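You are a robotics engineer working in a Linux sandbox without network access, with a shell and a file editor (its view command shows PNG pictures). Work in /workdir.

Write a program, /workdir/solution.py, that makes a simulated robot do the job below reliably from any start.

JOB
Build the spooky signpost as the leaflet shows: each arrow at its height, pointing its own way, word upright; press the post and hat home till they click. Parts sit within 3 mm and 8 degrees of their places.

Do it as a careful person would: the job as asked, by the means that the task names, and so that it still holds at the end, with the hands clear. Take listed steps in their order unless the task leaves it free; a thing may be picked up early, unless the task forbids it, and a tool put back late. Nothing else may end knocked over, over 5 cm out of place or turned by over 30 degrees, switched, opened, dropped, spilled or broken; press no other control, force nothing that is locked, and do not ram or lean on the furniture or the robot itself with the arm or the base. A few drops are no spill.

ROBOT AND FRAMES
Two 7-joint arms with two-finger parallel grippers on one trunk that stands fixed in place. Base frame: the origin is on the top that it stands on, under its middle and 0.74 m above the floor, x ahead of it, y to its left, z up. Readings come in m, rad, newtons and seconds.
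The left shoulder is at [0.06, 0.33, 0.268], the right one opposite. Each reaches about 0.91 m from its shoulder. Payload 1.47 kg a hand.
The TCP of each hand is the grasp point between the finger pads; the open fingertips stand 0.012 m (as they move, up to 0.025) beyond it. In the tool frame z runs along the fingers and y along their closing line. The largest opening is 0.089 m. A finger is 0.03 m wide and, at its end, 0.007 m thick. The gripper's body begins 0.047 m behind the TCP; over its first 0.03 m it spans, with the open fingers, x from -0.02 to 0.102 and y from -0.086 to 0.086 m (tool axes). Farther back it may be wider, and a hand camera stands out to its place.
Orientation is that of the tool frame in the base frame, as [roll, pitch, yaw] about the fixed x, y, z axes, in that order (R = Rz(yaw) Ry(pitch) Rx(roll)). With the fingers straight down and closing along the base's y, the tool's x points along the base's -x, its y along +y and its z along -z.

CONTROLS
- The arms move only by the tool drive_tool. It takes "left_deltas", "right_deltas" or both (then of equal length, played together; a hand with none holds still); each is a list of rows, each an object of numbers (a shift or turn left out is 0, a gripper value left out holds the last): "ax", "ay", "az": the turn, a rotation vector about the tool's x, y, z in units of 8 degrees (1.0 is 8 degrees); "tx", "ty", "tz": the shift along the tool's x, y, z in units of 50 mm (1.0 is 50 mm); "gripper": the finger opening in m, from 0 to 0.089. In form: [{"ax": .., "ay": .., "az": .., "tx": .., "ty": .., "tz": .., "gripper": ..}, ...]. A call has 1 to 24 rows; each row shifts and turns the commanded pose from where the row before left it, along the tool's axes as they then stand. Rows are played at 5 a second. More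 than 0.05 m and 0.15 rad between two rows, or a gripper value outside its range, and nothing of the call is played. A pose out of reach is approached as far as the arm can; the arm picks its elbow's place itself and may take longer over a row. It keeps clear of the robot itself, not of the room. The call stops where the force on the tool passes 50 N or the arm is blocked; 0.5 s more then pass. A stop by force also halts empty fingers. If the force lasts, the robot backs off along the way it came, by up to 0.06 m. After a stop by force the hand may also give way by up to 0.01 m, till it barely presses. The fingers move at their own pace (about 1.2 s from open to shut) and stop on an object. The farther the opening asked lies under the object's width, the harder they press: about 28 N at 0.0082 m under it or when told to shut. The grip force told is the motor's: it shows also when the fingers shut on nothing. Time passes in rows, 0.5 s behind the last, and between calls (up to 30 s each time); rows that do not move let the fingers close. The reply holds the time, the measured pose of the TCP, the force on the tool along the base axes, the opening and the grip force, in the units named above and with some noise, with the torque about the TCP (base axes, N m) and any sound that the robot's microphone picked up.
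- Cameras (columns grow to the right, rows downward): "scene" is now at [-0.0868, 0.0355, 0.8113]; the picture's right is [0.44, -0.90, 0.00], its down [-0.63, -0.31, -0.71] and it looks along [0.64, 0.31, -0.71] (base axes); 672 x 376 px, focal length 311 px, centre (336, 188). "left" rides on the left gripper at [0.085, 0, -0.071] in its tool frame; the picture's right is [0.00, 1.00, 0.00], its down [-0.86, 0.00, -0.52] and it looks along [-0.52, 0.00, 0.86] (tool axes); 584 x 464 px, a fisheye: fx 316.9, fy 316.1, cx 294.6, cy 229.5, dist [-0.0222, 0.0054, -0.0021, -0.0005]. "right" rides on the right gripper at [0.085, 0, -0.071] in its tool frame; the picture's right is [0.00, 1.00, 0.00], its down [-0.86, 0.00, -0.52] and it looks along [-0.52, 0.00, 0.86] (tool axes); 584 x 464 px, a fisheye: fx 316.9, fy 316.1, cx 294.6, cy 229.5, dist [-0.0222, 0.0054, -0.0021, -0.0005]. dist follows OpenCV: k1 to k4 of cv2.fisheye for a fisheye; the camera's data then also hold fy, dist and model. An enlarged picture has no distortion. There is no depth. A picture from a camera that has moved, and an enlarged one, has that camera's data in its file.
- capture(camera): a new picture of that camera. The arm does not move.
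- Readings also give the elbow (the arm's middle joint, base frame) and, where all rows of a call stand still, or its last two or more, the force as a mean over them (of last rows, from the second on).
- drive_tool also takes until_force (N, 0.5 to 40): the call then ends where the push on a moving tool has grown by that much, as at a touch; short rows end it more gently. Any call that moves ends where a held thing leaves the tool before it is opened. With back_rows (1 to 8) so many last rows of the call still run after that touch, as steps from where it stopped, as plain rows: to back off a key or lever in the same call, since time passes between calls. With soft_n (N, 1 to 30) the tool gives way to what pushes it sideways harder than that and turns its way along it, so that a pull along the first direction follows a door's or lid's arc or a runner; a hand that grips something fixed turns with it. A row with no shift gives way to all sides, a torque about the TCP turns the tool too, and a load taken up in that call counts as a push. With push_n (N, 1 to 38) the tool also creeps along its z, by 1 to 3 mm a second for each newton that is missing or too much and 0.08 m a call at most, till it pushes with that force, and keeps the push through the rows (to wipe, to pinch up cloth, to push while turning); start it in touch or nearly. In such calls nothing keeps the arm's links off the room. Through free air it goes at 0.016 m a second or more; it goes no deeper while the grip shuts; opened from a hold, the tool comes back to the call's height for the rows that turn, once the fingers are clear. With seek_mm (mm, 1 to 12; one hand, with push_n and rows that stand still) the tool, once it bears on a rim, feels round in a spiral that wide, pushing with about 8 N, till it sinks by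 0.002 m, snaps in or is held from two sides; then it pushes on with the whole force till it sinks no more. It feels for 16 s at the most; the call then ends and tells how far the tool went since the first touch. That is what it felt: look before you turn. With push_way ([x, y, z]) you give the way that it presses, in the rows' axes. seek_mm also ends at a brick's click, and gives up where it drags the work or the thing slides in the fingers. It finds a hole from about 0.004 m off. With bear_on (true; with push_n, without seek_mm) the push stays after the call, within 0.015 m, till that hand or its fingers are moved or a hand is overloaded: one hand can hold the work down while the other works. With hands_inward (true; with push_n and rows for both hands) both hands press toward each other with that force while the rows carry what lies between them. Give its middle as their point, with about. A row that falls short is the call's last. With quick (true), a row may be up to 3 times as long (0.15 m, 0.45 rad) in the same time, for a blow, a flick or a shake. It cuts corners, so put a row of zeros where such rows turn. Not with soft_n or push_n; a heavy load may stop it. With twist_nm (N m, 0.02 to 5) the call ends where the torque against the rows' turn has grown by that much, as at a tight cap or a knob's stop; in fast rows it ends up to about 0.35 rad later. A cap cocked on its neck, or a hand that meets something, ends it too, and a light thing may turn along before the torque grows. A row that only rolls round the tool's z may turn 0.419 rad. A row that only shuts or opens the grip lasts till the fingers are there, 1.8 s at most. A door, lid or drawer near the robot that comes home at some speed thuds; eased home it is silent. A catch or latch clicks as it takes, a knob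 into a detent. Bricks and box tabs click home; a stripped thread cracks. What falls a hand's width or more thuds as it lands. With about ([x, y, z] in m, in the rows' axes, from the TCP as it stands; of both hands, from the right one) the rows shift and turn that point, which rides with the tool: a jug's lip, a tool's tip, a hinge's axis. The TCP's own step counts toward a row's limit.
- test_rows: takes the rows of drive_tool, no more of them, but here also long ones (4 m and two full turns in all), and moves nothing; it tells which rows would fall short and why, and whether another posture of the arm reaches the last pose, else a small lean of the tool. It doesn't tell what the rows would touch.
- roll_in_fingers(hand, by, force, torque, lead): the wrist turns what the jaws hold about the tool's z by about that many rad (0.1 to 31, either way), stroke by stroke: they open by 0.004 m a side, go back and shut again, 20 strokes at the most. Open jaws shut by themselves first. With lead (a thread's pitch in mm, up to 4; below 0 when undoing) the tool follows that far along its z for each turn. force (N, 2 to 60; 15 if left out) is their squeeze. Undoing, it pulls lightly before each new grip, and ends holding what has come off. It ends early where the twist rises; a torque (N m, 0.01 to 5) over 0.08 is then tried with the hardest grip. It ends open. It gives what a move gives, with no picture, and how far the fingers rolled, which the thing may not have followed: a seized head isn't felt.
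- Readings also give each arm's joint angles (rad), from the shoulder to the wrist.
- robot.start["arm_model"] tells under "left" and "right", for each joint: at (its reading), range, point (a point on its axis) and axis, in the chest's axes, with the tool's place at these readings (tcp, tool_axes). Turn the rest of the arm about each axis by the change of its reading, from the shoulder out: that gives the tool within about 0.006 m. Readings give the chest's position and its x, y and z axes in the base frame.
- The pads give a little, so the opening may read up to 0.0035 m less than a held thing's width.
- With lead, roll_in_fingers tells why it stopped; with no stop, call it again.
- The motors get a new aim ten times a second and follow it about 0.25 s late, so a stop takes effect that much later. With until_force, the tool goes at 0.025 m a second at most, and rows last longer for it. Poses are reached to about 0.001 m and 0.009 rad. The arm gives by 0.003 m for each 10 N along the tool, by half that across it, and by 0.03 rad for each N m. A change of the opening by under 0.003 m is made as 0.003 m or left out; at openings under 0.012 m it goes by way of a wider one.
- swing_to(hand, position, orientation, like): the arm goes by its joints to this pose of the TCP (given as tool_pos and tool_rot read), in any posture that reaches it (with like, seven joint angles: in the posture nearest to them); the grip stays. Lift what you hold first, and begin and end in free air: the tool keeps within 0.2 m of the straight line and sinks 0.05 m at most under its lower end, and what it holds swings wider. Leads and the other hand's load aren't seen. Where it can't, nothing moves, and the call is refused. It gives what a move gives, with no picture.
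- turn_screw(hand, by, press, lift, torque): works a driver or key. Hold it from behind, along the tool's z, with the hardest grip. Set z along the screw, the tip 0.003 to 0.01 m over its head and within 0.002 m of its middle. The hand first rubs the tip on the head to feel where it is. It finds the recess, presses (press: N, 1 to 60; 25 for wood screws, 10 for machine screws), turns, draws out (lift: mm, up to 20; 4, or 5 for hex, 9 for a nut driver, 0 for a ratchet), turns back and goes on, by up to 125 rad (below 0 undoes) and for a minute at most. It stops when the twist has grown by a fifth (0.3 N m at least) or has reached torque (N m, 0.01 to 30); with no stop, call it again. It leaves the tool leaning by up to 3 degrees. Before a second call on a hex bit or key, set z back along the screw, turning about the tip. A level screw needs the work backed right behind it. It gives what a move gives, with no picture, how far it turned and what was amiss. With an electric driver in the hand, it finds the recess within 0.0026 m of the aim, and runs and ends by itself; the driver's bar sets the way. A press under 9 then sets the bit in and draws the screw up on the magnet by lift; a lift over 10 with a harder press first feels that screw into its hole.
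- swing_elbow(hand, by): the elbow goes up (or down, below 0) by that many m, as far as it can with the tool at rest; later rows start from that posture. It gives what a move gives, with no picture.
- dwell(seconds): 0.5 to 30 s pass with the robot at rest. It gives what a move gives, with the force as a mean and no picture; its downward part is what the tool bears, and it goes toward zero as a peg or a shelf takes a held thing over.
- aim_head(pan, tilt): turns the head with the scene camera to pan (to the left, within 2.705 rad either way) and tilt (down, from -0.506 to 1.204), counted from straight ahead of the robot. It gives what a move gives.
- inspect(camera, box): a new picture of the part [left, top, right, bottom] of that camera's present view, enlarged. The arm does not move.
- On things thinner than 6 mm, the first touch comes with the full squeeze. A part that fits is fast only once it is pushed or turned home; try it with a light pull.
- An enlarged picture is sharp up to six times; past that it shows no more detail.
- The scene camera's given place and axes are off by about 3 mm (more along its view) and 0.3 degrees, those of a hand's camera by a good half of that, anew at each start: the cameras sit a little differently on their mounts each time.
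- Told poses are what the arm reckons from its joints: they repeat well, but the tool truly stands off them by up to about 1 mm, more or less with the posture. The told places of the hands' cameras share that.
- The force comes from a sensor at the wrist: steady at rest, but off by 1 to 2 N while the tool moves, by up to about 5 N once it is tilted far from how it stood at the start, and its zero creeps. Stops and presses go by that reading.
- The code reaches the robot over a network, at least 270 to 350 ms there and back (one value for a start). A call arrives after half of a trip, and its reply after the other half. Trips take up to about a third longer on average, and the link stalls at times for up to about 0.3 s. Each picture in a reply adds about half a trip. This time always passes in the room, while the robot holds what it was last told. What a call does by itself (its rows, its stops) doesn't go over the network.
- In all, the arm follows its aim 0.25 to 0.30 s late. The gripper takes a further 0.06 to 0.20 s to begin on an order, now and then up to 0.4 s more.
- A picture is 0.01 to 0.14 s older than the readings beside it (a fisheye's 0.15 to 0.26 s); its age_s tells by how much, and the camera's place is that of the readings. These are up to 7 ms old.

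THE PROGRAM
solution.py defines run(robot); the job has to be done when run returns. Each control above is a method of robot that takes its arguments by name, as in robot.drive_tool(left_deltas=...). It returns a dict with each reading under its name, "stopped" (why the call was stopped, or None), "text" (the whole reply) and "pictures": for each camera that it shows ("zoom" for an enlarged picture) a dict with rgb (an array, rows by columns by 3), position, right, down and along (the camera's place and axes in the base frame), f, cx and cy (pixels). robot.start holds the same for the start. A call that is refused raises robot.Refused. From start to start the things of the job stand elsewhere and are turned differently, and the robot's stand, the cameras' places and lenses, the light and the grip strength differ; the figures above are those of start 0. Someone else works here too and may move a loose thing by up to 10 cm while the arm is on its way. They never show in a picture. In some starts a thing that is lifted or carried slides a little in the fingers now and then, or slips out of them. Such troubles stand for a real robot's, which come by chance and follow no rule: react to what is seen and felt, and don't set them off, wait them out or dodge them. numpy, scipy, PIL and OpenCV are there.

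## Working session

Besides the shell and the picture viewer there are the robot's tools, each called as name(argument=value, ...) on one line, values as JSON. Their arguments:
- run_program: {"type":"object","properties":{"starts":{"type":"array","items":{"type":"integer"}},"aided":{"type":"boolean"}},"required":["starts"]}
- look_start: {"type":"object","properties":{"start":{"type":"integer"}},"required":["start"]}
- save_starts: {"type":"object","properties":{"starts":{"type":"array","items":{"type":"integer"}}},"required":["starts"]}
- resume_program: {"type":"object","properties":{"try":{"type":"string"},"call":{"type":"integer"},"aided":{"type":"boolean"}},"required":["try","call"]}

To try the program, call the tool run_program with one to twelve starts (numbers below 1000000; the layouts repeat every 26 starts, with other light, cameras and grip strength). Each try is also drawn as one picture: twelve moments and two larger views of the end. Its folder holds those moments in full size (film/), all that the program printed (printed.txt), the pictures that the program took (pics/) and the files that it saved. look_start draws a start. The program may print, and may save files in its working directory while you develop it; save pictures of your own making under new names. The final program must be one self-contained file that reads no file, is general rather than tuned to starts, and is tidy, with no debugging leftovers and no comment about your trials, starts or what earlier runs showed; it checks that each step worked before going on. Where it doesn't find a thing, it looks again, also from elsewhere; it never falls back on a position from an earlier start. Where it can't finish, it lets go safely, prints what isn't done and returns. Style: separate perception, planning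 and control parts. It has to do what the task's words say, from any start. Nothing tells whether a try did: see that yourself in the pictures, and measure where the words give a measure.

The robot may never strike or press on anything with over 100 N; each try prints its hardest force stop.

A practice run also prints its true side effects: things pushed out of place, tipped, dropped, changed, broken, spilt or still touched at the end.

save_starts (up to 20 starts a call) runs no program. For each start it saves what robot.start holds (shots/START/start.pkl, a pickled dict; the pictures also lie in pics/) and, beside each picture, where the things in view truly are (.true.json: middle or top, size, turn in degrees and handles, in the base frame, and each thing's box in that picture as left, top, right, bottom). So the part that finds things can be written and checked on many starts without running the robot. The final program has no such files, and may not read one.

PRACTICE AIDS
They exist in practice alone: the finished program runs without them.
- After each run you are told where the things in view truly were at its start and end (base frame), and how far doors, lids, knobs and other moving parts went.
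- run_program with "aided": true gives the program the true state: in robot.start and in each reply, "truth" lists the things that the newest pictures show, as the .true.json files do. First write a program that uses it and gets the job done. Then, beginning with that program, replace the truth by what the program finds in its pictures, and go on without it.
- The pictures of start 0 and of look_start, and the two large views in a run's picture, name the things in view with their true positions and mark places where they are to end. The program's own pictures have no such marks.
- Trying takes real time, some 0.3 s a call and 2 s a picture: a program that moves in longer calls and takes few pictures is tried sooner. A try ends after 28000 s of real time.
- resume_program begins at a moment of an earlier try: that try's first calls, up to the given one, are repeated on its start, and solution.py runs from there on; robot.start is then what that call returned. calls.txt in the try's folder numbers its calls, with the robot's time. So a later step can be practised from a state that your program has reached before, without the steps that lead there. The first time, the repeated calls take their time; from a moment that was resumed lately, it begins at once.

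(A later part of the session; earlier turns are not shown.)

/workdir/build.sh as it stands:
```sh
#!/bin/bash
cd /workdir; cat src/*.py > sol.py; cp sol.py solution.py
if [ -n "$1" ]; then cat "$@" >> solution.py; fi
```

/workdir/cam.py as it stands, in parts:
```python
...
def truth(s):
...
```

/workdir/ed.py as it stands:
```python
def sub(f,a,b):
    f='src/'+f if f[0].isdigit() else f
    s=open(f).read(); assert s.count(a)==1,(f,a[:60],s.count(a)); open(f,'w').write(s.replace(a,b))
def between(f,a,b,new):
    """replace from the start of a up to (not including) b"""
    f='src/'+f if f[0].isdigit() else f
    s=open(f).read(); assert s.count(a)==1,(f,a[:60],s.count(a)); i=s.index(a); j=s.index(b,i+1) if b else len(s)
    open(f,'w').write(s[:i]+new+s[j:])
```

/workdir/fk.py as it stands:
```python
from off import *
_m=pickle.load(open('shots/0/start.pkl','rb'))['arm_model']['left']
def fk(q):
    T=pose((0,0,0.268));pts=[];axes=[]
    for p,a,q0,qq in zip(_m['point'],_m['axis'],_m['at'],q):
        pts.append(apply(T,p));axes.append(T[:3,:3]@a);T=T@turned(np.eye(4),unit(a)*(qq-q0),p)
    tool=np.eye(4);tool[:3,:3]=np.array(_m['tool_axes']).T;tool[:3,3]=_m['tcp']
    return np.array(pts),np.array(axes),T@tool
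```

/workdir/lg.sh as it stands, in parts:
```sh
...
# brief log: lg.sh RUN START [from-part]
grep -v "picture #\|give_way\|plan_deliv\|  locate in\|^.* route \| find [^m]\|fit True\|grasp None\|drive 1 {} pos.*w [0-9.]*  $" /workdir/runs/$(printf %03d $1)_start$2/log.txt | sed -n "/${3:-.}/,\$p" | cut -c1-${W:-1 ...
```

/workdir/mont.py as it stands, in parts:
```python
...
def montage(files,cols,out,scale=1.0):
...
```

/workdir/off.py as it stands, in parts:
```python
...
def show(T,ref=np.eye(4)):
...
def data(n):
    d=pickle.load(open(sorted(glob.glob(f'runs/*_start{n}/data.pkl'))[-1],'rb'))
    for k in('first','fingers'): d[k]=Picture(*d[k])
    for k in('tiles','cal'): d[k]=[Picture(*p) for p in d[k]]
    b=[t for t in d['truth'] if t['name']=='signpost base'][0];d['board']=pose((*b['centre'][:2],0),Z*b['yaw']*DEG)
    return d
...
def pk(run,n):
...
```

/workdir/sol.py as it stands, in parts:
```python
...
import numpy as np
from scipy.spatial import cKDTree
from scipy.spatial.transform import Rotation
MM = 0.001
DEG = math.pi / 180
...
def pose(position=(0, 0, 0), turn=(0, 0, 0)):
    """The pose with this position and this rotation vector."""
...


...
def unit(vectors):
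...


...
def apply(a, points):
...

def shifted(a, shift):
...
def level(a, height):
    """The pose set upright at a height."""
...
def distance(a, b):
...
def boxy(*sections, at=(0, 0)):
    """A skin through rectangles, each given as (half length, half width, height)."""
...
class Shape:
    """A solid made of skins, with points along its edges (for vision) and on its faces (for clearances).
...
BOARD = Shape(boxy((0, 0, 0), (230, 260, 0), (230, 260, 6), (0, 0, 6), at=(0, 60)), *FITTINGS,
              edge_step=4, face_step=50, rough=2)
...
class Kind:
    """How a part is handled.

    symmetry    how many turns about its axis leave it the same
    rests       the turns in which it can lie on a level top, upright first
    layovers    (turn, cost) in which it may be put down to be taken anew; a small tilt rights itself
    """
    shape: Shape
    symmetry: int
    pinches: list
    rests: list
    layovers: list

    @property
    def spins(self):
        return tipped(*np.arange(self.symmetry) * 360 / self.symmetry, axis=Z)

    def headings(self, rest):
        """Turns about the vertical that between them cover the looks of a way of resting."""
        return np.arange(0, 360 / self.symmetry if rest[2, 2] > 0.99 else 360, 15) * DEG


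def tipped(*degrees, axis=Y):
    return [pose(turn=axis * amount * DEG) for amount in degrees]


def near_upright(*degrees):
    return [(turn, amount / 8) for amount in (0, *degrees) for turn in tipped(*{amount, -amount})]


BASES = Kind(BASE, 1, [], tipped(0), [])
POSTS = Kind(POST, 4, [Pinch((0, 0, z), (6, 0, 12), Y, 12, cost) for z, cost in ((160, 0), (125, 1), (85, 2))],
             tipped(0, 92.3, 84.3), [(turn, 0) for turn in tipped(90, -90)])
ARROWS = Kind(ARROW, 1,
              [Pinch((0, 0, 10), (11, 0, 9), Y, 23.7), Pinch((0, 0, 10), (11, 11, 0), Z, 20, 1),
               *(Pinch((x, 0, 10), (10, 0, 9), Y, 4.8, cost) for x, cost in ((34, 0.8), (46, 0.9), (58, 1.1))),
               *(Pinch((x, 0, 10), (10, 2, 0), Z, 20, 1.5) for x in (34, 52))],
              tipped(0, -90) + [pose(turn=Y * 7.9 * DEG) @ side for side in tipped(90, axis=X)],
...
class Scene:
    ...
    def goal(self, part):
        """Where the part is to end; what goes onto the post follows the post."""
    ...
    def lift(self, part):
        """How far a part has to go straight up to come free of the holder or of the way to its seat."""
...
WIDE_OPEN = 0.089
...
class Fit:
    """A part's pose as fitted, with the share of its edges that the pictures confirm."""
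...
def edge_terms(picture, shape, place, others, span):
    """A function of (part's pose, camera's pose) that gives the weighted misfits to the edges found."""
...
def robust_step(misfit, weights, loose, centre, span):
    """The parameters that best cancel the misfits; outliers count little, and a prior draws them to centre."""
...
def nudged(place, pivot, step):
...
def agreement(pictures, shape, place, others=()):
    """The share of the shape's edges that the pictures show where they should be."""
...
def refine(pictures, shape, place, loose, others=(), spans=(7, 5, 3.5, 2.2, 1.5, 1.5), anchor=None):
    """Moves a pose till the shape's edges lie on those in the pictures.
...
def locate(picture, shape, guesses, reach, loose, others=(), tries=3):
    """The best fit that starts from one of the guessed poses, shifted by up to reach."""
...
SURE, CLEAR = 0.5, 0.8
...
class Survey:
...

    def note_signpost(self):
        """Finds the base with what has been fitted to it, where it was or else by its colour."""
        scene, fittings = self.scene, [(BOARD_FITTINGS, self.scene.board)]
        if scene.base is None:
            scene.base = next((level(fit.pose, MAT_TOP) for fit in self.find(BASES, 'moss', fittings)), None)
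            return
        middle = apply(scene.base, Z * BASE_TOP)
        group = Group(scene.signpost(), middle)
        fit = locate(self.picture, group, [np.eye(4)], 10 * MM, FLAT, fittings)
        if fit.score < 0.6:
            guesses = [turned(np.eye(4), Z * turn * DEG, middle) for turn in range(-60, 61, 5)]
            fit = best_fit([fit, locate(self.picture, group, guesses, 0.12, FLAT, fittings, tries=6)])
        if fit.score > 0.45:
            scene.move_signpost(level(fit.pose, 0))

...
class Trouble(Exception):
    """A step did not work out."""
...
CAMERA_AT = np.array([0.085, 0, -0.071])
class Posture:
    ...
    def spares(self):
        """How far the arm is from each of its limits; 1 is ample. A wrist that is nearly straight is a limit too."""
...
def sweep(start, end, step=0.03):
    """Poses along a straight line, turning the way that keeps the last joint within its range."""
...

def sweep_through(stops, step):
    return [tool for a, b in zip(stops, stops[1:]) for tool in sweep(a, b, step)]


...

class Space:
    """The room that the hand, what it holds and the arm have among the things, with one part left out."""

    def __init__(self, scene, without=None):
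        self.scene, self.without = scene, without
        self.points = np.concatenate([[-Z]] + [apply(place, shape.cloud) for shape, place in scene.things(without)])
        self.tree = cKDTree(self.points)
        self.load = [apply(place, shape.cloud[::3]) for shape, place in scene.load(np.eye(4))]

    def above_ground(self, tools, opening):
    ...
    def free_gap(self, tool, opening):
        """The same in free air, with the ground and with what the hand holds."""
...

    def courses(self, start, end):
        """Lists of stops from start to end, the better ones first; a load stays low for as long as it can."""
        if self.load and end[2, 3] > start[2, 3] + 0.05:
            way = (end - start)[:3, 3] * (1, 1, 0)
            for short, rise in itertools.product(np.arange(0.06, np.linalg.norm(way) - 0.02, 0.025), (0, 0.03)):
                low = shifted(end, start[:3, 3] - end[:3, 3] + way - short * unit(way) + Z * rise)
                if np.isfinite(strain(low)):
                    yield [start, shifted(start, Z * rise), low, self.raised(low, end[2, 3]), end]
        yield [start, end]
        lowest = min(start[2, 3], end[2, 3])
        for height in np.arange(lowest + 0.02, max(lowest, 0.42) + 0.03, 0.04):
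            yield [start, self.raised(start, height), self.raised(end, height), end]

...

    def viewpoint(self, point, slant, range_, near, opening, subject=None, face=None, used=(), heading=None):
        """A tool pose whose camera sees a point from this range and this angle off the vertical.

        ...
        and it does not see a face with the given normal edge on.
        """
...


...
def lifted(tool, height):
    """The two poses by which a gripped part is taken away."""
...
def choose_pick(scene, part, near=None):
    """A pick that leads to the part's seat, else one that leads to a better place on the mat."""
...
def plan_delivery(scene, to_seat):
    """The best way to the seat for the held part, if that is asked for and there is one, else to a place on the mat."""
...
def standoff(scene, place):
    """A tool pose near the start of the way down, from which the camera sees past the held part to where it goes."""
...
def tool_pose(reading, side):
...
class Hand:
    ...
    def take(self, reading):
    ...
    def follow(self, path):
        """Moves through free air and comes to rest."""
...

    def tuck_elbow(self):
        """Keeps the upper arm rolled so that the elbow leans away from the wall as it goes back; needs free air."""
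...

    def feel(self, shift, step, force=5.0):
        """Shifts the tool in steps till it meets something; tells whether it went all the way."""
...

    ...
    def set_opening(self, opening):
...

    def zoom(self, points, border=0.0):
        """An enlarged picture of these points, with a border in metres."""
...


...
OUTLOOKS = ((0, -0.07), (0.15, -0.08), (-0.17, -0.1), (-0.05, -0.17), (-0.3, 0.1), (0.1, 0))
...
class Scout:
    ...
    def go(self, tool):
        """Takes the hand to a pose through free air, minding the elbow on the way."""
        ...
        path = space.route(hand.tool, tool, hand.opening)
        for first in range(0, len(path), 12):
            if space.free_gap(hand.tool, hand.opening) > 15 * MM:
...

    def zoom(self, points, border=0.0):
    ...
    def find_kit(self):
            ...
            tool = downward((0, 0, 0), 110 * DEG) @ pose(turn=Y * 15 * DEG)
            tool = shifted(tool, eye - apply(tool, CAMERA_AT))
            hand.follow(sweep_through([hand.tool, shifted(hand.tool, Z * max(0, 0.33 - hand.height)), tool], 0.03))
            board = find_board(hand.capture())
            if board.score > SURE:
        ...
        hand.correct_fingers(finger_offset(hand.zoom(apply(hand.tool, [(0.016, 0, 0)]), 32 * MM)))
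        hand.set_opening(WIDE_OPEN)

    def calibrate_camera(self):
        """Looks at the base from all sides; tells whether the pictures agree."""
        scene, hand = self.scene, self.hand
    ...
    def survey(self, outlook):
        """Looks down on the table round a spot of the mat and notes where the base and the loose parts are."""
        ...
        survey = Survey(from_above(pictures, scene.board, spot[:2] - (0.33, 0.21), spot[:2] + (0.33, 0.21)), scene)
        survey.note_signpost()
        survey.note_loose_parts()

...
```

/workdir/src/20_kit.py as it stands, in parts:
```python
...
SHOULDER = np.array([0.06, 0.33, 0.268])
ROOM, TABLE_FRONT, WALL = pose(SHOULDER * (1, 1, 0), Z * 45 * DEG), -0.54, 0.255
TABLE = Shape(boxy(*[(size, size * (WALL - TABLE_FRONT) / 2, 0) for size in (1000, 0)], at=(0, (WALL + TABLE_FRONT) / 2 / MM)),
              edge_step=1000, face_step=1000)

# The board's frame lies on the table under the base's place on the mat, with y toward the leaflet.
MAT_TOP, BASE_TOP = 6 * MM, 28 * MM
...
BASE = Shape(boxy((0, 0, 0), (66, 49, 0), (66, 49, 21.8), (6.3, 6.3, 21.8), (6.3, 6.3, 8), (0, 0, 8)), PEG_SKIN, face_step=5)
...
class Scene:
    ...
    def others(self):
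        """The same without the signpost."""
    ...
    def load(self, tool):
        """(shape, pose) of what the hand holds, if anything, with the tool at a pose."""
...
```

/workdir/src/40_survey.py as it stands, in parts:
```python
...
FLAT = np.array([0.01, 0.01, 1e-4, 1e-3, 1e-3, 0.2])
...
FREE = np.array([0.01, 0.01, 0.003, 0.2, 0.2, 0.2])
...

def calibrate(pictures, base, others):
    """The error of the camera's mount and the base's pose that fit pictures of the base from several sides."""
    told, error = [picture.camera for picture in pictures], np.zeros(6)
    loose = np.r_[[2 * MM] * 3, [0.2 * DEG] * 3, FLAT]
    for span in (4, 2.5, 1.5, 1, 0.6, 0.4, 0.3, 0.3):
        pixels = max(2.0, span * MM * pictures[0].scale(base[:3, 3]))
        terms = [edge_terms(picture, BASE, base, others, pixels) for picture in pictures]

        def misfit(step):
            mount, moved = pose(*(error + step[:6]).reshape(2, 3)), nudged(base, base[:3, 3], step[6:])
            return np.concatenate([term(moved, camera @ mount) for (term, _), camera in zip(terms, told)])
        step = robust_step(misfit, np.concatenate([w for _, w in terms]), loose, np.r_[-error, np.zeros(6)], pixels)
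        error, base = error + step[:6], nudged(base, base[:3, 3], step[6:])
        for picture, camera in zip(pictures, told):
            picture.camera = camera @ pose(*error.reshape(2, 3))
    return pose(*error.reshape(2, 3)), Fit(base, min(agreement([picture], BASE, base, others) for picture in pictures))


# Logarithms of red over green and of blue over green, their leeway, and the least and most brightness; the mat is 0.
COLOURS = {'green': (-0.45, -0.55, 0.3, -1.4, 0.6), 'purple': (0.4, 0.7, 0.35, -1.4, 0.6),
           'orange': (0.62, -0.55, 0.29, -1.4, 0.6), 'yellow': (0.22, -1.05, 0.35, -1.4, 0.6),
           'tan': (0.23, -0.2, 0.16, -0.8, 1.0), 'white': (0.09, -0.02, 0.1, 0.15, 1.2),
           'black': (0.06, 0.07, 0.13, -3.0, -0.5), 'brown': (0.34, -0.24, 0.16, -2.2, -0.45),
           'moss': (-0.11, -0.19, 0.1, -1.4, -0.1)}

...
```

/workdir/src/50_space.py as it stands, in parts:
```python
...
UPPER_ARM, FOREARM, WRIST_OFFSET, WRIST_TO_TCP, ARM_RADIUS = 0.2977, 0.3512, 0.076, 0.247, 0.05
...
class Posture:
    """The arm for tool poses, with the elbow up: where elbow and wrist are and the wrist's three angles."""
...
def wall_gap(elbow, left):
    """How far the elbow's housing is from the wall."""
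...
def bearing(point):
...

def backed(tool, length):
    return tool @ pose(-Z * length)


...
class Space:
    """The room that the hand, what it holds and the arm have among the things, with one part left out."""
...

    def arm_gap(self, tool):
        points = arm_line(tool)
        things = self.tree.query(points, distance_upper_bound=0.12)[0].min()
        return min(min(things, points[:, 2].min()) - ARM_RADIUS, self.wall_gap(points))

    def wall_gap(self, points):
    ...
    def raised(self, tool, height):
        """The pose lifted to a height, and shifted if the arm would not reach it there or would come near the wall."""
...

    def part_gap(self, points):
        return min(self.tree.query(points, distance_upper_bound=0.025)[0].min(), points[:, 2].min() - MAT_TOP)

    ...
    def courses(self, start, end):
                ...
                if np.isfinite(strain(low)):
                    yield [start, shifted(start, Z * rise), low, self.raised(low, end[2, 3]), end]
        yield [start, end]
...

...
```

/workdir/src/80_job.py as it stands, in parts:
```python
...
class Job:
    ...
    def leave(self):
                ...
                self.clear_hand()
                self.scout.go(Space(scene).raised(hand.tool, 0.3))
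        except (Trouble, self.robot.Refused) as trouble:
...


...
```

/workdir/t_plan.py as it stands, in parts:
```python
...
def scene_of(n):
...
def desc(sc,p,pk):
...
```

```bash
cd /workdir && python - <<'E'
from ed import *
between('20_kit.py',"TABLE = Shape(","# The board's frame",'''TABLE = Shape(boxy((0, 0, -1), (1000, 400, -1), (1000, 400, 0), (0, 0, 0), at=(0, WALL / MM - 400)),
              edge_step=1000, face_step=1000)

''')
sub('20_kit.py',"ROOM, TABLE_FRONT, WALL = pose(SHOULDER * (1, 1, 0), Z * 45 * DEG), -0.54, 0.255","ROOM, WALL = pose(SHOULDER * (1, 1, 0), Z * 45 * DEG), 0.255")
between('50_space.py',"    def arm_gap(self, tool):","    def part_gap(",'''    def arm_gap(self, tool):
        points = Posture(tool).points()
        return min(self.tree.query(points, distance_upper_bound=0.12)[0].min(), points[:, 2].min()) - ARM_RADIUS

''')
sub('50_space.py','''def backed(tool, length):''','''def raised(tool, height):
    """The pose lifted to a height, and shifted if the arm would not reach it there or would come near the wall."""
    tool = shifted(tool, Z * max(0, height - tool[2, 3]))
    for _ in range(60):
        posture = Posture(tool)
        outward = posture.wrist - SHOULDER
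        if posture.span > UPPER_ARM + FOREARM - 0.01:
            tool = shifted(tool, -0.005 * unit(outward) * (1, 1, 0.2))
        elif wall_gap(posture.elbow, posture.left) < 0.03:
            tool = shifted(tool, 0.005 * unit(outward * (1, 1, 0)))
        else:
            break
    return tool


def backed(tool, length):''')
s=open('src/50_space.py').read().replace('self.raised(','raised(');open('src/50_space.py','w').write(s)
sub('80_job.py',"Space(scene).raised(hand.tool, 0.3)","raised(hand.tool, 0.3)")
E
./build.sh; cat > t_post.py <<'E'
from fk import *
for n in range(26):
    s=pickle.load(open(f'shots/{n}/start.pkl','rb'));q=np.array(s['left_joint angles']);T=tool_pose(s,'left');P=Posture(T)
    print(n,'q',q,'tool',T[:3,3],'| model q1 %.2f twist %.2f bend %.2f roll %.2f'%(-bearing(P.wrist),P.twist,P.bend,P.roll),'elbow off',(np.array(s['left_elbow'])-P.elbow)@P.left*1000//1,'gap %.3f'%wall_gap(P.elbow,P.left))
rng=np.random.default_rng(0)
for k in range(8):
    q=np.array([rng.uniform(-.8,.5),rng.uniform(-.5,.8),0,rng.uniform(1,2),rng.uniform(-1,1),rng.uniform(.7,1.8),rng.uniform(-2,2)])
    pts,ax,T=fk(q);P=Posture(T)
    print(q,'| %.2f twist %.2f bend %.2f roll %.2f'%(-bearing(P.wrist),P.twist,P.bend,P.roll),'hinge',P.hinge@ax[5],'elb',np.linalg.norm(np.cross(P.elbow-pts[3],ax[3]))*1000, 'q4ax',ax[3]@P.left)
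E
python t_post.py
```

```text
0 q [-1.02 -0.49  0.56  2.08  0.25  1.49  2.6 ] tool [0.4  0.43 0.35] | model q1 -0.29 twist 0.00 bend 1.46 roll 2.85 elbow off -87.0 gap 0.095
1 q [-0.79 -0.4   0.18  2.19  0.07  1.35  2.51] tool [0.37 0.52 0.31] | model q1 -0.56 twist 0.00 bend 1.34 roll 2.58 elbow off -25.0 gap 0.103
2 q [-1.09 -0.49  0.6   2.3   0.28  1.27  2.51] tool [0.4  0.46 0.27] | model q1 -0.37 twist 0.00 bend 1.23 roll 2.77 elbow off -88.0 gap 0.097
3 q [-0.95 -0.55  0.28  2.15  0.14  1.53  2.42] tool [0.33 0.5  0.36] | model q1 -0.56 twist -0.00 bend 1.51 roll 2.58 elbow off -56.0 gap 0.095
4 q [-1.04 -0.4   0.45  2.22  0.18  1.29  2.47] tool [0.38 0.51 0.29] | model q1 -0.51 twist -0.00 bend 1.27 roll 2.63 elbow off -56.0 gap 0.104
5 q [-1.16 -0.36  0.68  2.17  0.23  1.26  2.56] tool [0.43 0.48 0.28] | model q1 -0.38 twist 0.00 bend 1.24 roll 2.77 elbow off -69.0 gap 0.111
6 q [-1.   -0.41  0.34  2.04  0.13  1.49  2.44] tool [0.37 0.53 0.36] | model q1 -0.57 twist 0.00 bend 1.48 roll 2.57 elbow off -46.0 gap 0.104
7 q [-0.88 -0.4   0.28  2.14  0.11  1.38  2.5 ] tool [0.38 0.52 0.32] | model q1 -0.54 twist -0.00 bend 1.37 roll 2.60 elbow off -36.0 gap 0.103
8 q [-0.93 -0.42  0.28  2.17  0.11  1.38  2.44] tool [0.36 0.53 0.32] | model q1 -0.59 twist 0.00 bend 1.37 roll 2.55 elbow off -38.0 gap 0.104
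9 q [-0.84 -0.35  0.41  2.08  0.14  1.39  2.66] tool [0.42 0.46 0.33] | model q1 -0.35 twist 0.00 bend 1.38 roll 2.79 elbow off -45.0 gap 0.106
10 q [-0.97 -0.34  0.33  2.1   0.11  1.36  2.46] tool [0.38 0.54 0.32] | model q1 -0.58 twist 0.00 bend 1.36 roll 2.56 elbow off -36.0 gap 0.108
11 q [-0.99 -0.27  0.45  1.94  0.12  1.45  2.57] tool [0.42 0.51 0.35] | model q1 -0.47 twist 0.00 bend 1.44 roll 2.67 elbow off -37.0 gap 0.114
12 q [-0.84 -0.6   0.42  2.22  0.24  1.48  2.63] tool [0.37 0.41 0.33] | model q1 -0.26 twist 0.00 bend 1.45 roll 2.89 elbow off -88.0 gap 0.074
13 q [-0.82 -0.33  0.34  2.24  0.11  1.21  2.61] tool [0.41 0.49 0.27] | model q1 -0.44 twist -0.00 bend 1.21 roll 2.71 elbow off -34.0 gap 0.108
14 q [-1.01 -0.32  0.56  2.19  0.18  1.24  2.61] tool [0.43 0.48 0.27] | model q1 -0.38 twist 0.00 bend 1.22 roll 2.76 elbow off -53.0 gap 0.111
15 q [-0.91 -0.69  0.35  2.21  0.22  1.59  2.52] tool [0.33 0.43 0.36] | model q1 -0.36 twist -0.00 bend 1.55 roll 2.78 elbow off -94.0 gap 0.069
16 q [-0.96 -0.27  0.57  2.16  0.15  1.22  2.68] tool [0.45 0.46 0.27] | model q1 -0.33 twist 0.00 bend 1.20 roll 2.81 elbow off -45.0 gap 0.118
17 q [-0.67 -0.33  0.18  2.27  0.06  1.2   2.62] tool [0.4  0.5  0.26] | model q1 -0.46 twist -0.00 bend 1.20 roll 2.68 elbow off -19.0 gap 0.106
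18 q [-0.88 -0.58  0.28  2.16  0.15  1.54  2.49] tool [0.34 0.47 0.36] | model q1 -0.47 twist -0.00 bend 1.52 roll 2.67 elbow off -60.0 gap 0.086
19 q [-0.77 -0.39  0.17  2.18  0.07  1.35  2.52] tool [0.37 0.52 0.31] | model q1 -0.56 twist 0.00 bend 1.35 roll 2.58 elbow off -22.0 gap 0.103
20 q [-0.65 -0.46  0.06  2.1   0.03  1.5   2.54] tool [0.35 0.52 0.36] | model q1 -0.57 twist 0.00 bend 1.50 roll 2.57 elbow off -10.0 gap 0.100
21 q [-0.92 -0.28  0.47  1.94  0.13  1.46  2.66] tool [0.44 0.47 0.35] | model q1 -0.37 twist -0.00 bend 1.45 roll 2.78 elbow off -41.0 gap 0.114
22 q [-0.67 -0.63  0.15  2.21  0.09  1.55  2.6 ] tool [0.33 0.46 0.36] | model q1 -0.44 twist 0.00 bend 1.54 roll 2.70 elbow off -37.0 gap 0.078
23 q [-1.04 -0.5   0.37  2.11  0.17  1.5   2.42] tool [0.35 0.51 0.35] | model q1 -0.55 twist 0.00 bend 1.48 roll 2.60 elbow off -63.0 gap 0.098
24 q [-0.74 -0.69  0.25  2.24  0.16  1.58  2.6 ] tool [0.32 0.43 0.36] | model q1 -0.35 twist -0.00 bend 1.56 roll 2.80 elbow off -70.0 gap 0.064
25 q [-0.98 -0.35  0.47  2.25  0.17  1.21  2.54] tool [0.41 0.5  0.26] | model q1 -0.45 twist -0.00 bend 1.19 roll 2.69 elbow off -50.0 gap 0.107
[ 0.03 -0.15  0.    1.04 -0.97  1.59  1.65] | 0.03 twist -0.97 bend 1.60 roll 1.65 hinge 0.9999647979613439 elb 0.05586911459599422 q4ax 1.0000299208127512
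[-0.01  0.45  0.    1.54  0.87  1.6  -1.99] | -0.01 twist 0.87 bend 1.60 roll -1.99 hinge 0.9999647967154521 elb 0.1303305237335571 q4ax 1.0000301739623427
[ 0.31 -0.46  0.    1.73 -0.65  1.65  0.17] | 0.32 twist -0.65 bend 1.65 roll 0.16 hinge 0.9999646858050968 elb 0.014642276141692183 q4ax 1.0000298090667958
[-0.41  0.05  0.    1.03 -0.75  1.44  0.59] | -0.41 twist -0.75 bend 1.44 roll 0.59 hinge 0.9999648018676979 elb 0.05343466018969565 q4ax 1.0000300777688444
[ 0.   -0.    0.    2.    0.96  1.45  0.6 ] | -0.00 twist 0.96 bend 1.45 roll 0.60 hinge 0.9999648007247597 elb 0.03369026164520873 q4ax 1.0000301456457181
[ 0.09  0.01  0.    1.14  0.44  1.28 -0.76] | 0.09 twist 0.44 bend 1.28 roll -0.76 hinge 0.9999647999580412 elb 0.15240082732243132 q4ax 1.000030189482226
[-0.17  0.66  0.    1.93 -0.28  1.33 -0.71] | -0.17 twist -0.28 bend 1.33 roll -0.71 hinge 0.9999648042852612 elb 0.08540069359161481 q4ax 1.0000301532072737
[-0.03 -0.06  0.    1.39  0.78  0.95  0.49] | -0.03 twist 0.78 bend 0.95 roll 0.49 hinge 0.999964791716945 elb 0.14137176341669033 q4ax 1.0000301427730198
```

```bash
cd /workdir && python - <<'E'
from ed import *
between('40_survey.py',"def calibrate(pictures","# Logarithms",'''def calibrate(pictures, base, others):
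    """The error of the camera's mount and the base's pose that fit pictures of the base from several sides.

    The edges are first found in each picture on its own, as the pictures may disagree by several millimetres.
    """
    told, error = [picture.camera for picture in pictures], np.zeros(6)
    loose = np.r_[[2 * MM] * 3, [0.2 * DEG] * 3, FLAT]
    places = [locate(picture, BASE, [base], 15 * MM, FREE, others).pose for picture in pictures]
    for search, widths in ((2, (60, 10, 3)), (4, (4,)), (3, (3,)), (2, (2,)), (2, (2,))):
        terms = [edge_terms(picture, BASE, place, others, search) for picture, place in zip(pictures, places)]

        def misfit(step):
            mount, moved = pose(*(error + step[:6]).reshape(2, 3)), nudged(base, base[:3, 3], step[6:])
            return np.concatenate([term(moved, camera @ mount) for (term, _), camera in zip(terms, told)])
        for width in widths:
            step = robust_step(misfit, np.concatenate([w for _, w in terms]), loose, np.r_[-error, np.zeros(6)], width)
            error, base = error + step[:6], nudged(base, base[:3, 3], step[6:])
        for picture, camera in zip(pictures, told):
            picture.camera = camera @ pose(*error.reshape(2, 3))
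        places = [base] * len(pictures)
    return pose(*error.reshape(2, 3)), Fit(base, min(agreement([picture], BASE, base, others) for picture in pictures))


''')
E
./build.sh; cat > t_cal.py <<'E'
from off import *
import re,sys
for d in sorted(glob.glob('runs/02[01]_start*')):
    r,s=int(d[5:8]),int(d.split('start')[1]);L=open(d+'/log.txt').read().split('\n')
    i=[k for k,l in enumerate(L) if ' calibrate ' in l][0]
    ns=[int(re.search(r'#(\d+)',l).group(1)) for l in L[:i] if 'picture #' in l][-4:]
    P=[pk((r,s),n) for n in ns];sc=P[0].scene
    e,f=calibrate(P,sc.base,sc.others());t=[t for t in P[0].truth if t['name']=='signpost base'][0]
    print(r,s,show(e),'%.2f'%f.score,(apply(f.pose,BASE.middle)-t['centre'])*1000,'board off',show(sc.board,level(f.pose,0))[:22],'| was',L[i][L[i].index('mount')+6:][:70])
E
python t_cal.py
```

```text
20 53 [2.45 0.17 0.94] ypr [-0.06 -0.05  0.09] 0.78 [-1.   -1.63 -0.59] board off [-2.73  1.82  0.  ] yp | was [2.4 0.2 0.9] ypr[-0.1 -0.   0.1] base 0.79 ERR[-1.  -1.6 -0.6] tilt 0
20 54 [ 0.07  0.14 -2.52] ypr [-0.06 -0.15 -0.12] 0.60 [ 0.11 -1.32 -0.64] board off [-1.84  1.88  0.  ] yp | was [ 0.1  0.1 -2.5] ypr[-0.1 -0.2 -0.1] base 0.61 ERR[ 0.1 -1.3 -0.6] til
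20 56 [ 0.29 -1.22 -1.36] ypr [ 0.03  0.08 -0.04] 0.70 [-0.62  0.44 -0.62] board off [-0.82  1.19  0.  ] yp | was [ 0.3 -1.2 -1.3] ypr[ 0.   0.1 -0.1] base 0.73 ERR[-0.6  0.4 -0.6] til
20 57 [ 0.99 -0.68  0.7 ] ypr [-0.02 -0.02  0.06] 0.80 [ 0.83 -1.32 -0.59] board off [-1.32  1.79  0.  ] yp | was [ 1.  -0.7  0.7] ypr[-0.  -0.   0.1] base 0.80 ERR[ 0.8 -1.3 -0.6] til
20 58 [ 0.6   0.53 -1.39] ypr [-0.05 -0.08 -0.14] 0.70 [-0.3   1.05 -0.63] board off [1.38 2.91 0.  ] ypr [ | was [ 0.6  0.5 -1.4] ypr[-0.  -0.1 -0.2] base 0.70 ERR[-0.3  1.1 -0.6] til
20 59 [-0.73 -0.81  1.34] ypr [ 0.07  0.1  -0.05] 0.75 [ 0.13  0.14 -0.57] board off [2.36 1.85 0.  ] ypr [ | was [-0.7 -0.9  1.4] ypr[ 0.1  0.1 -0.1] base 0.80 ERR[ 0.1  0.1 -0.6] til
21 60 [ 2.72  1.03 -0.54] ypr [-0.01  0.08 -0.18] 0.84 [-0.08  1.68 -0.61] board off [-1.5   5.93  0.  ] yp | was [ 0.8  0.7 -0.9] ypr[ 0.   0.1 -0.1] base 0.19 ERR[ 1.3  0.3 -0.6] til
21 61 [-1.29  1.01  1.45] ypr [ 0.03  0.06 -0.24] 0.78 [ 1.23  0.87 -0.58] board off [1.55 3.29 0.  ] ypr [ | was [-1.2  1.   1.5] ypr[ 0.   0.  -0.3] base 0.78 ERR[ 1.2  0.9 -0.6] til
21 62 [ 0.48 -0.47 -2.07] ypr [-0.05 -0.08 -0.12] 0.69 [-0.02  0.19 -0.63] board off [-0.13  0.34  0.  ] yp | was [ 0.5 -0.4 -2.1] ypr[-0.  -0.1 -0.1] base 0.68 ERR[-0.   0.2 -0.6] til
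21 63 [ 1.27 -0.1  -0.21] ypr [-0.02  0.02 -0.12] 0.75 [-0.41  1.32 -0.6 ] board off [-1.07  3.76  0.  ] yp | was [ 1.3 -0.1 -0.2] ypr[-0.   0.  -0.1] base 0.76 ERR[-0.4  1.3 -0.6] til
21 64 [-0.41  0.73  1.13] ypr [-0.02 -0.09 -0.08] 0.82 [ 0.55 -0.02 -0.59] board off [0.62 2.56 0.  ] ypr [ | was [-0.4  0.7  1.1] ypr[-0.  -0.1 -0.1] base 0.83 ERR[ 0.6 -0.  -0.6] til
21 65 [ 1.86 -0.7  -2.76] ypr [-0.01 -0.03 -0.03] 0.60 [ 0.8   0.24 -0.63] board off [-1.08  2.87  0.  ] yp | was [ 1.8 -0.7 -2.7] ypr[-0. -0. -0.] base 0.59 ERR[ 0.8  0.2 -0.6] tilt 0
```

```bash
cd /workdir && python - <<'E'
from off import *
ims=[]
for n in (1,9,14,20):
    ims.append(cv2.imread(glob.glob(f'shots/{n}/pics/*scene.png')[0]))
montage(ims,2,'v/a.png',1.0)
import collections
print(collections.Counter(t['name'] for n in range(26) for t in C.truth(n)))
E
```

```text
Counter({'arrow sign': 104, 'spacer ring': 78, 'signpost base': 26, 'ghost pumpkin': 26, 'square post': 26, 'witch hat': 26, 'spooky signpost leaflet': 26, 'spooky signpost kit board': 26, 'orange t-shirt': 1})
```

View /workdir/v/a.png

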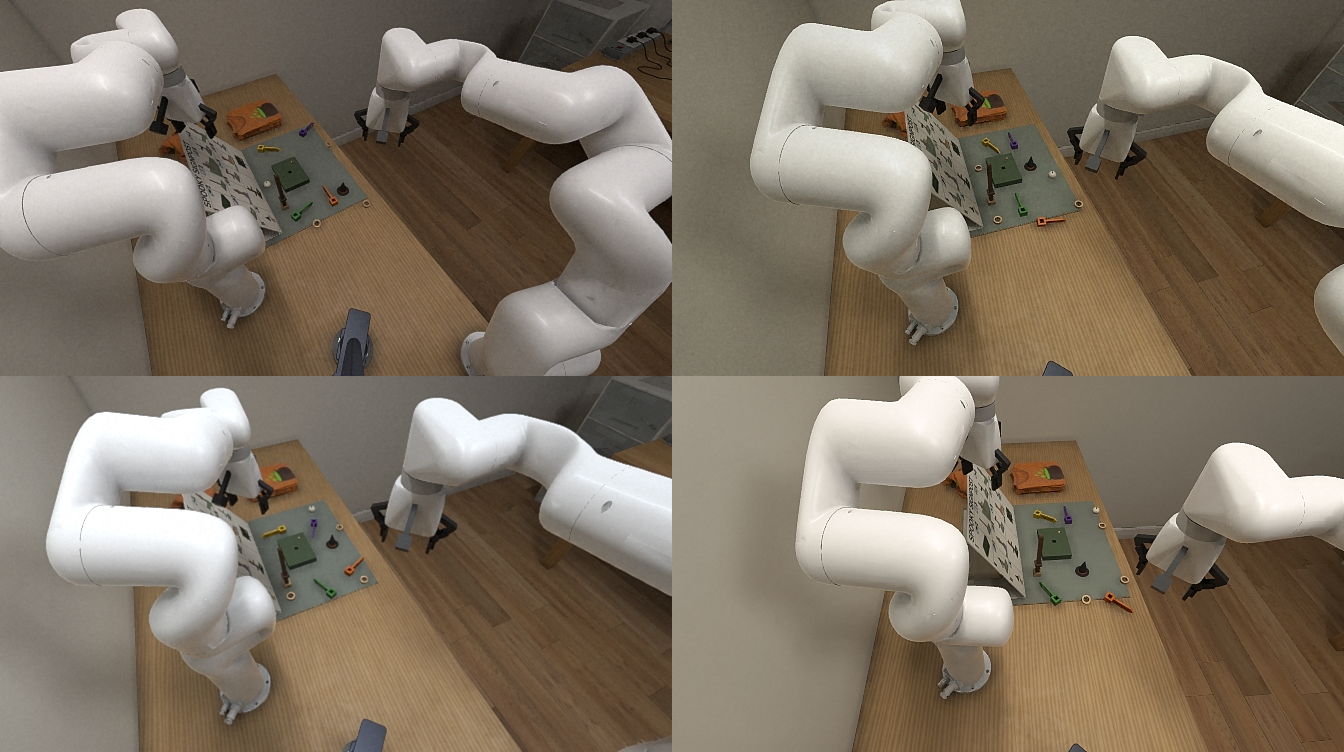

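```bash
cd /workdir && python - <<'E'
from ed import *
sub('10_head.py',"from scipy.spatial import cKDTree","from scipy.sparse.csgraph import dijkstra\nfrom scipy.spatial import cKDTree")
between('50_space.py',"    def courses(self, start, end):","    def viewpoint(",'''    def load_height(self, tool):
        return apply(tool, self.load[0])[:, 2].min()

    def waypoints(self, start, end):
        """Poses by which a path may lead: above its ends and, with a load, low down round the base."""
        heights = [start[2, 3], end[2, 3], *np.arange(min(start[2, 3], end[2, 3]) + 0.03, 0.46, 0.04)]
        stops = [raised(tool, height) for tool in (start, end) for height in heights if height > tool[2, 3] + 5 * MM]
        if self.load:
            spots = [self.scene.base[:3, 3] + radius * turn[:3, 0]
                     for radius in (0.065, 0.1, 0.15) for turn in tipped(*range(0, 360, 30), axis=Z)]
            for spot, tool in itertools.product([start[:3, 3], *spots], (start, end)):
                beside = shifted(tool, (spot - tool[:3, 3]) * (1, 1, 0))
                stops += [shifted(beside, Z * (height - self.load_height(tool))) for height in (0.06, 0.095)]
                stops += [beside] * (tool is end and self.load_height(end) > 0.12)
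        return stops

    def route(self, start, end, opening):
        """Poses that lead from start to end through free air; a load stays low, so that it would not fall far."""
        stops = np.array([start, end, *self.waypoints(start, end)])
        berth = min(0.02, *(self.free_gap(tool, opening) - MM for tool in (start, end)))
        least_spare = min(-0.3, Posture(stops[:2]).spares().min() - 0.05)

        def tightness(tools):
            """0 where all the poses have the berth that is wanted, 1 or more where one of them is not to be used."""
            worst = float(Posture(tools).spares().min() < least_spare)
            for tool in sorted(tools, key=lambda tool: distance(tool, tools[len(tools) // 2])):
                if worst < 1:
                    wanted = np.clip(berth + min(distance(tool, start), distance(tool, end)) / 8, MM, 0.02)
                    worst = max(worst, 2 - 2 * self.free_gap(tool, opening) / wanted)
            return worst
        risks = np.array([max(1, self.load_height(tool) / 0.03 - 1) if self.load else 1 for tool in stops])
        turns = Posture(stops).roll + [bearing(tool[:3, 3]) for tool in stops]
        rows = np.maximum(np.linalg.norm(stops[:, None, :3, 3] - stops[:, :3, 3], axis=2) / 0.02,
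                          np.abs(turns[:, None] - turns) / 0.14)
        chain = cheapest_chain((rows + 1) * (risks[:, None] + risks) / 2,
                               lambda a, b: tightness(np.array(sweep(stops[a], stops[b], 0.015))))
        if chain is None:
            raise Trouble('there is no clear way')
        legs = [sweep(stops[a], stops[b], 0.02 if self.load else 0.03) for a, b in zip(chain, chain[1:])]
        return [tool for leg in legs for tool in (*leg, leg[-1])][:-1]

''')
sub('50_space.py','''class Space:
''','''def cheapest_chain(costs, tightness):
    """The stops from 0 to 1 that cost least. Only the stops and legs that come into question have their tightness judged."""
    judged = {(0, 0), (1, 1)}
    while True:
        totals, onward = dijkstra(costs, indices=1, return_predecessors=True)
        if totals[0] == np.inf:
            return None
        chain = [0]
        while chain[-1] != 1:
            chain.append(onward[chain[-1]])
        legs = [leg for leg in (*zip(chain, chain), *zip(chain, chain[1:])) if leg not in judged]
        if not legs:
            return chain
        for a, b in legs:
            judged |= {(a, b), (b, a)}
            tight = tightness(a, b)
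            extra = 150 * tight if tight < 1 else np.inf
            if a == b:
                costs[a, :] = costs[:, a] = costs[a, :] + extra / 2
            else:
                costs[a, b] = costs[b, a] = costs[a, b] + extra
            if tight > 0:
                break


class Space:
''')
between('50_space.py',"def sweep_through(","def raised(","")
between('70_control.py',"    def tuck_elbow(self):","    def feel(",'''    @property
    def elbow(self):
        return np.array(self.reading[self.side + '_elbow'])

    def wall_gap(self):
        return wall_gap(self.elbow, unit(np.cross(self.elbow - SHOULDER, Posture(self.tool).wrist - SHOULDER)))

    def tuck_elbow(self):
        """Brings an arm that has drifted back to the posture that the plans count on; needs free air."""
        posture = Posture(self.aim)
        for _ in range(4):
            angles = np.array(self.reading[self.side + '_joint angles'])
            if -0.07 < (self.elbow - posture.elbow) @ posture.left < 0.015 and -0.15 < angles[2] < 0.55 and angles[5] > 0:
                return
            lean = angles[2] + np.clip((0.25 if angles[1] < -0.15 else 0.05) - angles[2], -0.3, 0.3)
            like = [-bearing(posture.wrist) - lean, angles[1], lean, angles[3], posture.twist, posture.bend, posture.roll]
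            try:
                self.take(self.robot.swing_to(hand=self.side, position=self.told(self.aim)[:3, 3].tolist(),
                                              orientation=Rotation.from_matrix(self.aim[:3, :3]).as_euler('xyz').tolist(),
                                              like=[float(value) for value in like]))
            except self.robot.Refused:
                return

''')
between('80_job.py',"        for first in range(0, len(path), 12):","    def zoom(",'''        while path:
            if space.free_gap(hand.tool, hand.opening) > 15 * MM:
                hand.tuck_elbow()
            count = int(np.clip(hand.wall_gap() / 0.012, 3, 12))
            hand.follow(path[:count])
            path = path[count:]

''')
sub('80_job.py','''            tool = shifted(tool, eye - apply(tool, CAMERA_AT))
            hand.follow(sweep_through([hand.tool, shifted(hand.tool, Z * max(0, 0.33 - hand.height)), tool], 0.03))
''','''            self.go(raised(hand.tool, 0.33))
            self.go(shifted(tool, eye - apply(tool, CAMERA_AT)))
''')
sub('80_job.py','''        hand.set_opening(WIDE_OPEN)

    def calibrate_camera''','''        hand.set_opening(WIDE_OPEN)
        self.survey(OUTLOOKS[0])

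    def calibrate_camera''')
sub('80_job.py','''        survey.note_signpost()
''','''        survey.note_board()
        survey.note_signpost()
''')
sub('40_survey.py','''    def note_signpost(self):''','''    def note_board(self):
        fit = refine([self.picture], BOARD, self.scene.board, FLAT, spans=(5, 3, 2, 1))
        if fit.score > SURE:
            self.scene.board = level(fit.pose, 0)

    def note_signpost(self):''')
E
./build.sh; cat > t_route.py <<'E'
import t_plan
from t_plan import *
import sol
for n in map(int,sys.argv[1:]):
    t_plan.rng=np.random.default_rng(n);sc=scene_of(n);o=''
    for p in sc.parts:
        if p.pose is not None:
            try:
                t=time.time();pick=choose_pick(sc,p);o+=' '+desc(sc,p,pick)
                a=lifted(pick.tool,sc.lift(p))[1];sc.held,sc.grip=p,pick.grip;p.pose=None
                pl=plan_delivery(sc,True);b=standoff(sc,pl);t1=time.time();sp=Space(sc);r=sp.route(a,b,pick.grip.width);h=np.array([sp.load_height(x) for x in r])
                o+='n%d hi%d top%.0f gap%.0f %.0f+%.1fs;'%(len(r),(h>.11).sum(),h.max()*1000,min(sp.free_gap(x,pick.grip.width) for x in r)*1000,t1-t,time.time()-t1)
            except Trouble as e:o+=' %s FAIL %s'%(p.name,e)
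        sc.held=None;p.pose=sc.goal(p);p.done=True
    print(n,o,flush=True)
E
python t_route.py 0 1 2 3 & python t_route.py 4 5 6 7; wait
```

```text
Traceback (most recent call last):
  File "/workdir/t_route.py", line 11, in <module>
    pl=plan_delivery(sc,True);b=standoff(sc,pl);t1=time.time();sp=Space(sc);r=sp.route(a,b,pick.grip.width);h=np.array([sp.load_height(x) for x in r])
                                                                              ~~~~~~~~^^^^^^^^^^^^^^^^^^^^^
  File "/workdir/sol.py", line 1175, in route
    stops = np.array([start, end, *self.waypoints(start, end)])
                                   ~~~~~~~~~~~~~~^^^^^^^^^^^^
  File "/workdir/sol.py", line 1170, in waypoints
    stops += [beside] * (tool is end and self.load_height(end) > 0.12)
             ~~~~~~~~~^~~~~~~~~~~~~~~~~~~~~~~~~~~~~~~~~~~~~~~~~~~~~~~~
TypeError: can't multiply sequence by non-int of type 'numpy.bool'
Traceback (most recent call last):
  File "/workdir/t_route.py", line 11, in <module>
    pl=plan_delivery(sc,True);b=standoff(sc,pl);t1=time.time();sp=Space(sc);r=sp.route(a,b,pick.grip.width);h=np.array([sp.load_height(x) for x in r])
                                                                              ~~~~~~~~^^^^^^^^^^^^^^^^^^^^^
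  File "/workdir/sol.py", line 1175, in route
    stops = np.array([start, end, *self.waypoints(start, end)])
                                   ~~~~~~~~~~~~~~^^^^^^^^^^^^
  File "/workdir/sol.py", line 1170, in waypoints
    stops += [beside] * (tool is end and self.load_height(end) > 0.12)
             ~~~~~~~~~^~~~~~~~~~~~~~~~~~~~~~~~~~~~~~~~~~~~~~~~~~~~~~~~
TypeError: can't multiply sequence by non-int of type 'numpy.bool'
```

```bash
cd /workdir && python - <<'E'
from ed import *
sub('50_space.py',"                stops += [beside] * (tool is end and self.load_height(end) > 0.12)\n","                if tool is end and self.load_height(end) > 0.12:\n                    stops.append(beside)\n")
E
./build.sh; export OMP_NUM_THREADS=1 OPENBLAS_NUM_THREADS=1; python t_route.py 0 1 2 3 & python t_route.py 4 5 6 7; wait
```

```text
0  pos[w12 x0 t0 g0.0 s0]n14 hi0 top60 gap22 1+0.1s; pum[w27 x10 t0 g0.6 s0]n13 hi0 top61 gap15 1+0.5s; gre[w24 x-0 t10 g0.8 s55]n14 hi12 top214 gap22 3+7.6s; fir[w27 x0 t0 g0.9 s40]n30 hi10 top214 gap22 1+4.9s; pur[w24 x0 t0 g0.4 s30]n16 hi13 top214 gap22 0+3.8s; sec[w27 x0 t0 g0.9 s10]n38 hi11 top214 gap22 1+2.5s; ora[w24 x0 t0 g0.4 s0]n21 hi12 top214 gap22 0+5.6s; thi[w27 x1 t-13 g1.0 s0]n47 hi11 top214 gap22 1+2.4s; yel[w24 x0 t0 g0.4 s0]n16 hi13 top214 gap22 0+3.8s; hat[w26 x0 t0 g0.3 s0]n33 hi11 top214 gap22 1+3.6s;
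4  pos[w12 x0 t0 g0.0 s0]n10 hi0 top71 gap22 1+0.1s; pum[w27 x6 t10 g0.7 s0]n29 hi0 top60 gap18 1+0.3s; gre[w24 x-0 t-11 g0.8 s55]n19 hi11 top214 gap22 3+5.4s; fir[w27 x0 t0 g1.0 s35]n39 hi11 top214 gap22 3+7.0s; pur[w24 x0 t0 g0.4 s30]n45 hi10 top214 gap22 0+4.1s; sec[w27 x-1 t-10 g1.3 s5]n38 hi12 top214 gap20 1+7.5s; ora[w24 x-0 t-10 g0.8 s0]n20 hi15 top214 gap22 0+4.6s; thi[w27 x1 t-8 g1.0 s0]n31 hi11 top214 gap22 1+3.4s; yel[w24 x0 t0 g0.4 s0]n16 hi13 top214 gap20 0+2.1s; hat[w26 x0 t0 g0.3 s0]n13 hi10 top214 gap22 1+4.1s;
1  pos[w12 x0 t0 g0.0 s0]n7 hi0 top73 gap22 0+0.1s; pum[w27 x-6 t-10 g0.7 s0]n25 hi0 top60 gap14 7+3.1s; gre[w24 x-0 t-10 g0.8 s55]n16 hi13 top214 gap22 0+5.9s; fir[w27 x-13 t7 g1.4 s5]n39 hi10 top214 gap22 1+2.0s; pur[w5 x46 t0 g1.3 s0]n33 hi11 top214 gap22 0+2.3s; sec[w27 x-8 t13 g1.0 s5]n47 hi11 top214 gap22 0+2.8s; ora[w24 x0 t-10 g0.8 s0]n19 hi12 top214 gap21 0+9.6s; thi[w27 x-5 t10 g1.2 s0]n44 hi11 top214 gap22 1+2.3s; yel[w24 x0 t10 g0.8 s0]n18 hi11 top214 gap22 1+2.5s; hat[w26 x0 t0 g0.3 s0]n41 hi10 top214 gap22 1+2.4s;
5  pos[w12 x0 t0 g0.0 s0]n10 hi0 top71 gap22 0+0.1s; pum[w27 x10 t0 g0.6 s0]n32 hi0 top61 gap15 1+0.4s; gre[w24 x-0 t-10 g0.8 s55]n17 hi11 top214 gap18 0+5.7s; fir[w27 x1 t-8 g1.0 s35]n30 hi11 top214 gap22 1+3.3s; pur[w5 x46 t0 g1.3 s0]n37 hi11 top214 gap21 0+2.7s; sec[w27 x0 t0 g0.9 s10]n21 hi12 top214 gap22 1+4.1s; ora[w24 x0 t0 g0.4 s0]n40 hi12 top214 gap22 0+5.9s; thi[w27 x-7 t16 g1.3 s0]n28 hi8 top214 gap22 0+1.7s; yel[w24 x1 t-20 g1.1 s0]n23 hi14 top214 gap20 1+2.0s; hat[w26 x0 t0 g0.3 s0]n21 hi13 top214 gap22 1+6.6s;
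6  pos[w12 x0 t0 g0.0 s0]n10 hi0 top60 gap22 0+0.1s; pum[w27 x10 t0 g0.6 s0]n39 hi0 top61 gap15 1+0.4s; gre[w5 x58 t-10 g1.9 s25]n13 hi11 top214 gap22 1+2.4s; fir[w27 x0 t0 g0.9 s40]n13 hi11 top214 gap22 1+2.8s; pur[w5 x46 t0 g1.3 s0]n35 hi11 top214 gap22 0+3.2s; sec[w27 x0 t0 g0.9 s10]n42 hi11 top214 gap22 0+2.9s; ora[w24 x0 t-10 g0.8 s0]n16 hi13 top214 gap22 0+8.7s; thi[w27 x-0 t-10 g0.3 s5]n40 hi12 top214 gap20 0+3.1s; yel[w24 x0 t0 g0.4 s0]n16 hi13 top214 gap22 0+3.1s; hat[w26 x-10 t0 g0.6 s0]n35 hi12 top214 gap22 1+3.6s;
2  pos[w12 x0 t0 g0.0 s0]n10 hi0 top60 gap22 0+0.1s; pum[w27 x10 t0 g0.6 s0]n14 hi0 top61 gap15 1+0.2s; gre[w24 x1 t-10 g1.1 s50]n29 hi11 top214 gap22 0+3.7s; fir[w27 x0 t0 g0.9 s40]n13 hi11 top214 gap22 1+5.1s; pur[w24 x0 t0 g0.4 s30]n13 hi11 top214 gap22 0+3.3s; sec[w27 x11 t-10 g1.4 s5]n15 hi12 top214 gap22 5+5.1s; ora[w24 x0 t0 g0.4 s0]n17 hi14 top214 gap22 2+5.6s; thi[w27 x0 t0 g0.9 s0]n44 hi11 top214 gap22 0+2.0s; yel[w24 x0 t0 g0.4 s0]n29 hi13 top214 gap22 0+4.2s; hat[w26 x1 t10 g0.9 s0]n18 hi14 top214 gap22 0+3.2s;
7  pos[w12 x0 t0 g0.0 s0]n10 hi0 top71 gap22 0+0.1s; pum[w27 x-6 t-10 g0.7 s0]n21 hi0 top60 gap13 0+0.9s; gre[w5 x58 t-10 g1.9 s25]n13 hi11 top214 gap22 1+2.2s; fir[w27 x0 t0 g0.9 s40]n17 hi11 top214 gap22 0+4.6s; pur[w5 x46 t0 g1.3 s0]n40 hi11 top214 gap22 0+2.5s; sec[w27 x-11 t3 g0.7 s5]n33 hi11 top214 gap22 1+2.8s; ora[w24 x0 t-10 g0.8 s0]n20 hi12 top214 gap22 0+6.4s; thi[w27 x4 t-13 g1.2 s5]n24 hi14 top214 gap22 0+4.2s; yel[w24 x0 t0 g0.4 s0]n15 hi12 top214 gap22 0+2.1s; hat[w26 x0 t0 g0.3 s0]n15 hi12 top214 gap22 0+3.3s;
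3  pos[w12 x0 t0 g0.0 s0]n10 hi0 top71 gap22 0+0.1s; pum[w27 x6 t10 g0.7 s0]n16 hi0 top60 gap17 0+0.1s; gre[w24 x-0 t-10 g0.8 s55]n17 hi12 top214 gap22 0+6.5s; fir[w27 x-5 t10 g1.2 s35]n39 hi10 top214 gap20 1+3.0s; pur[w24 x0 t0 g0.4 s30]n16 hi13 top214 gap22 0+3.6s; sec[w27 x0 t0 g0.9 s10]n28 hi12 top214 gap22 1+4.9s; ora[w24 x0 t7 g0.4 s5]n41 hi12 top214 gap22 0+4.6s; thi[w27 x0 t0 g0.9 s0]n38 hi11 top214 gap22 0+4.4s; yel[w24 x0 t0 g0.4 s0]n19 hi15 top214 gap22 0+4.6s; hat[w26 x-12 t10 g0.7 s0]n21 hi12 top214 gap22 1+4.0s;
```

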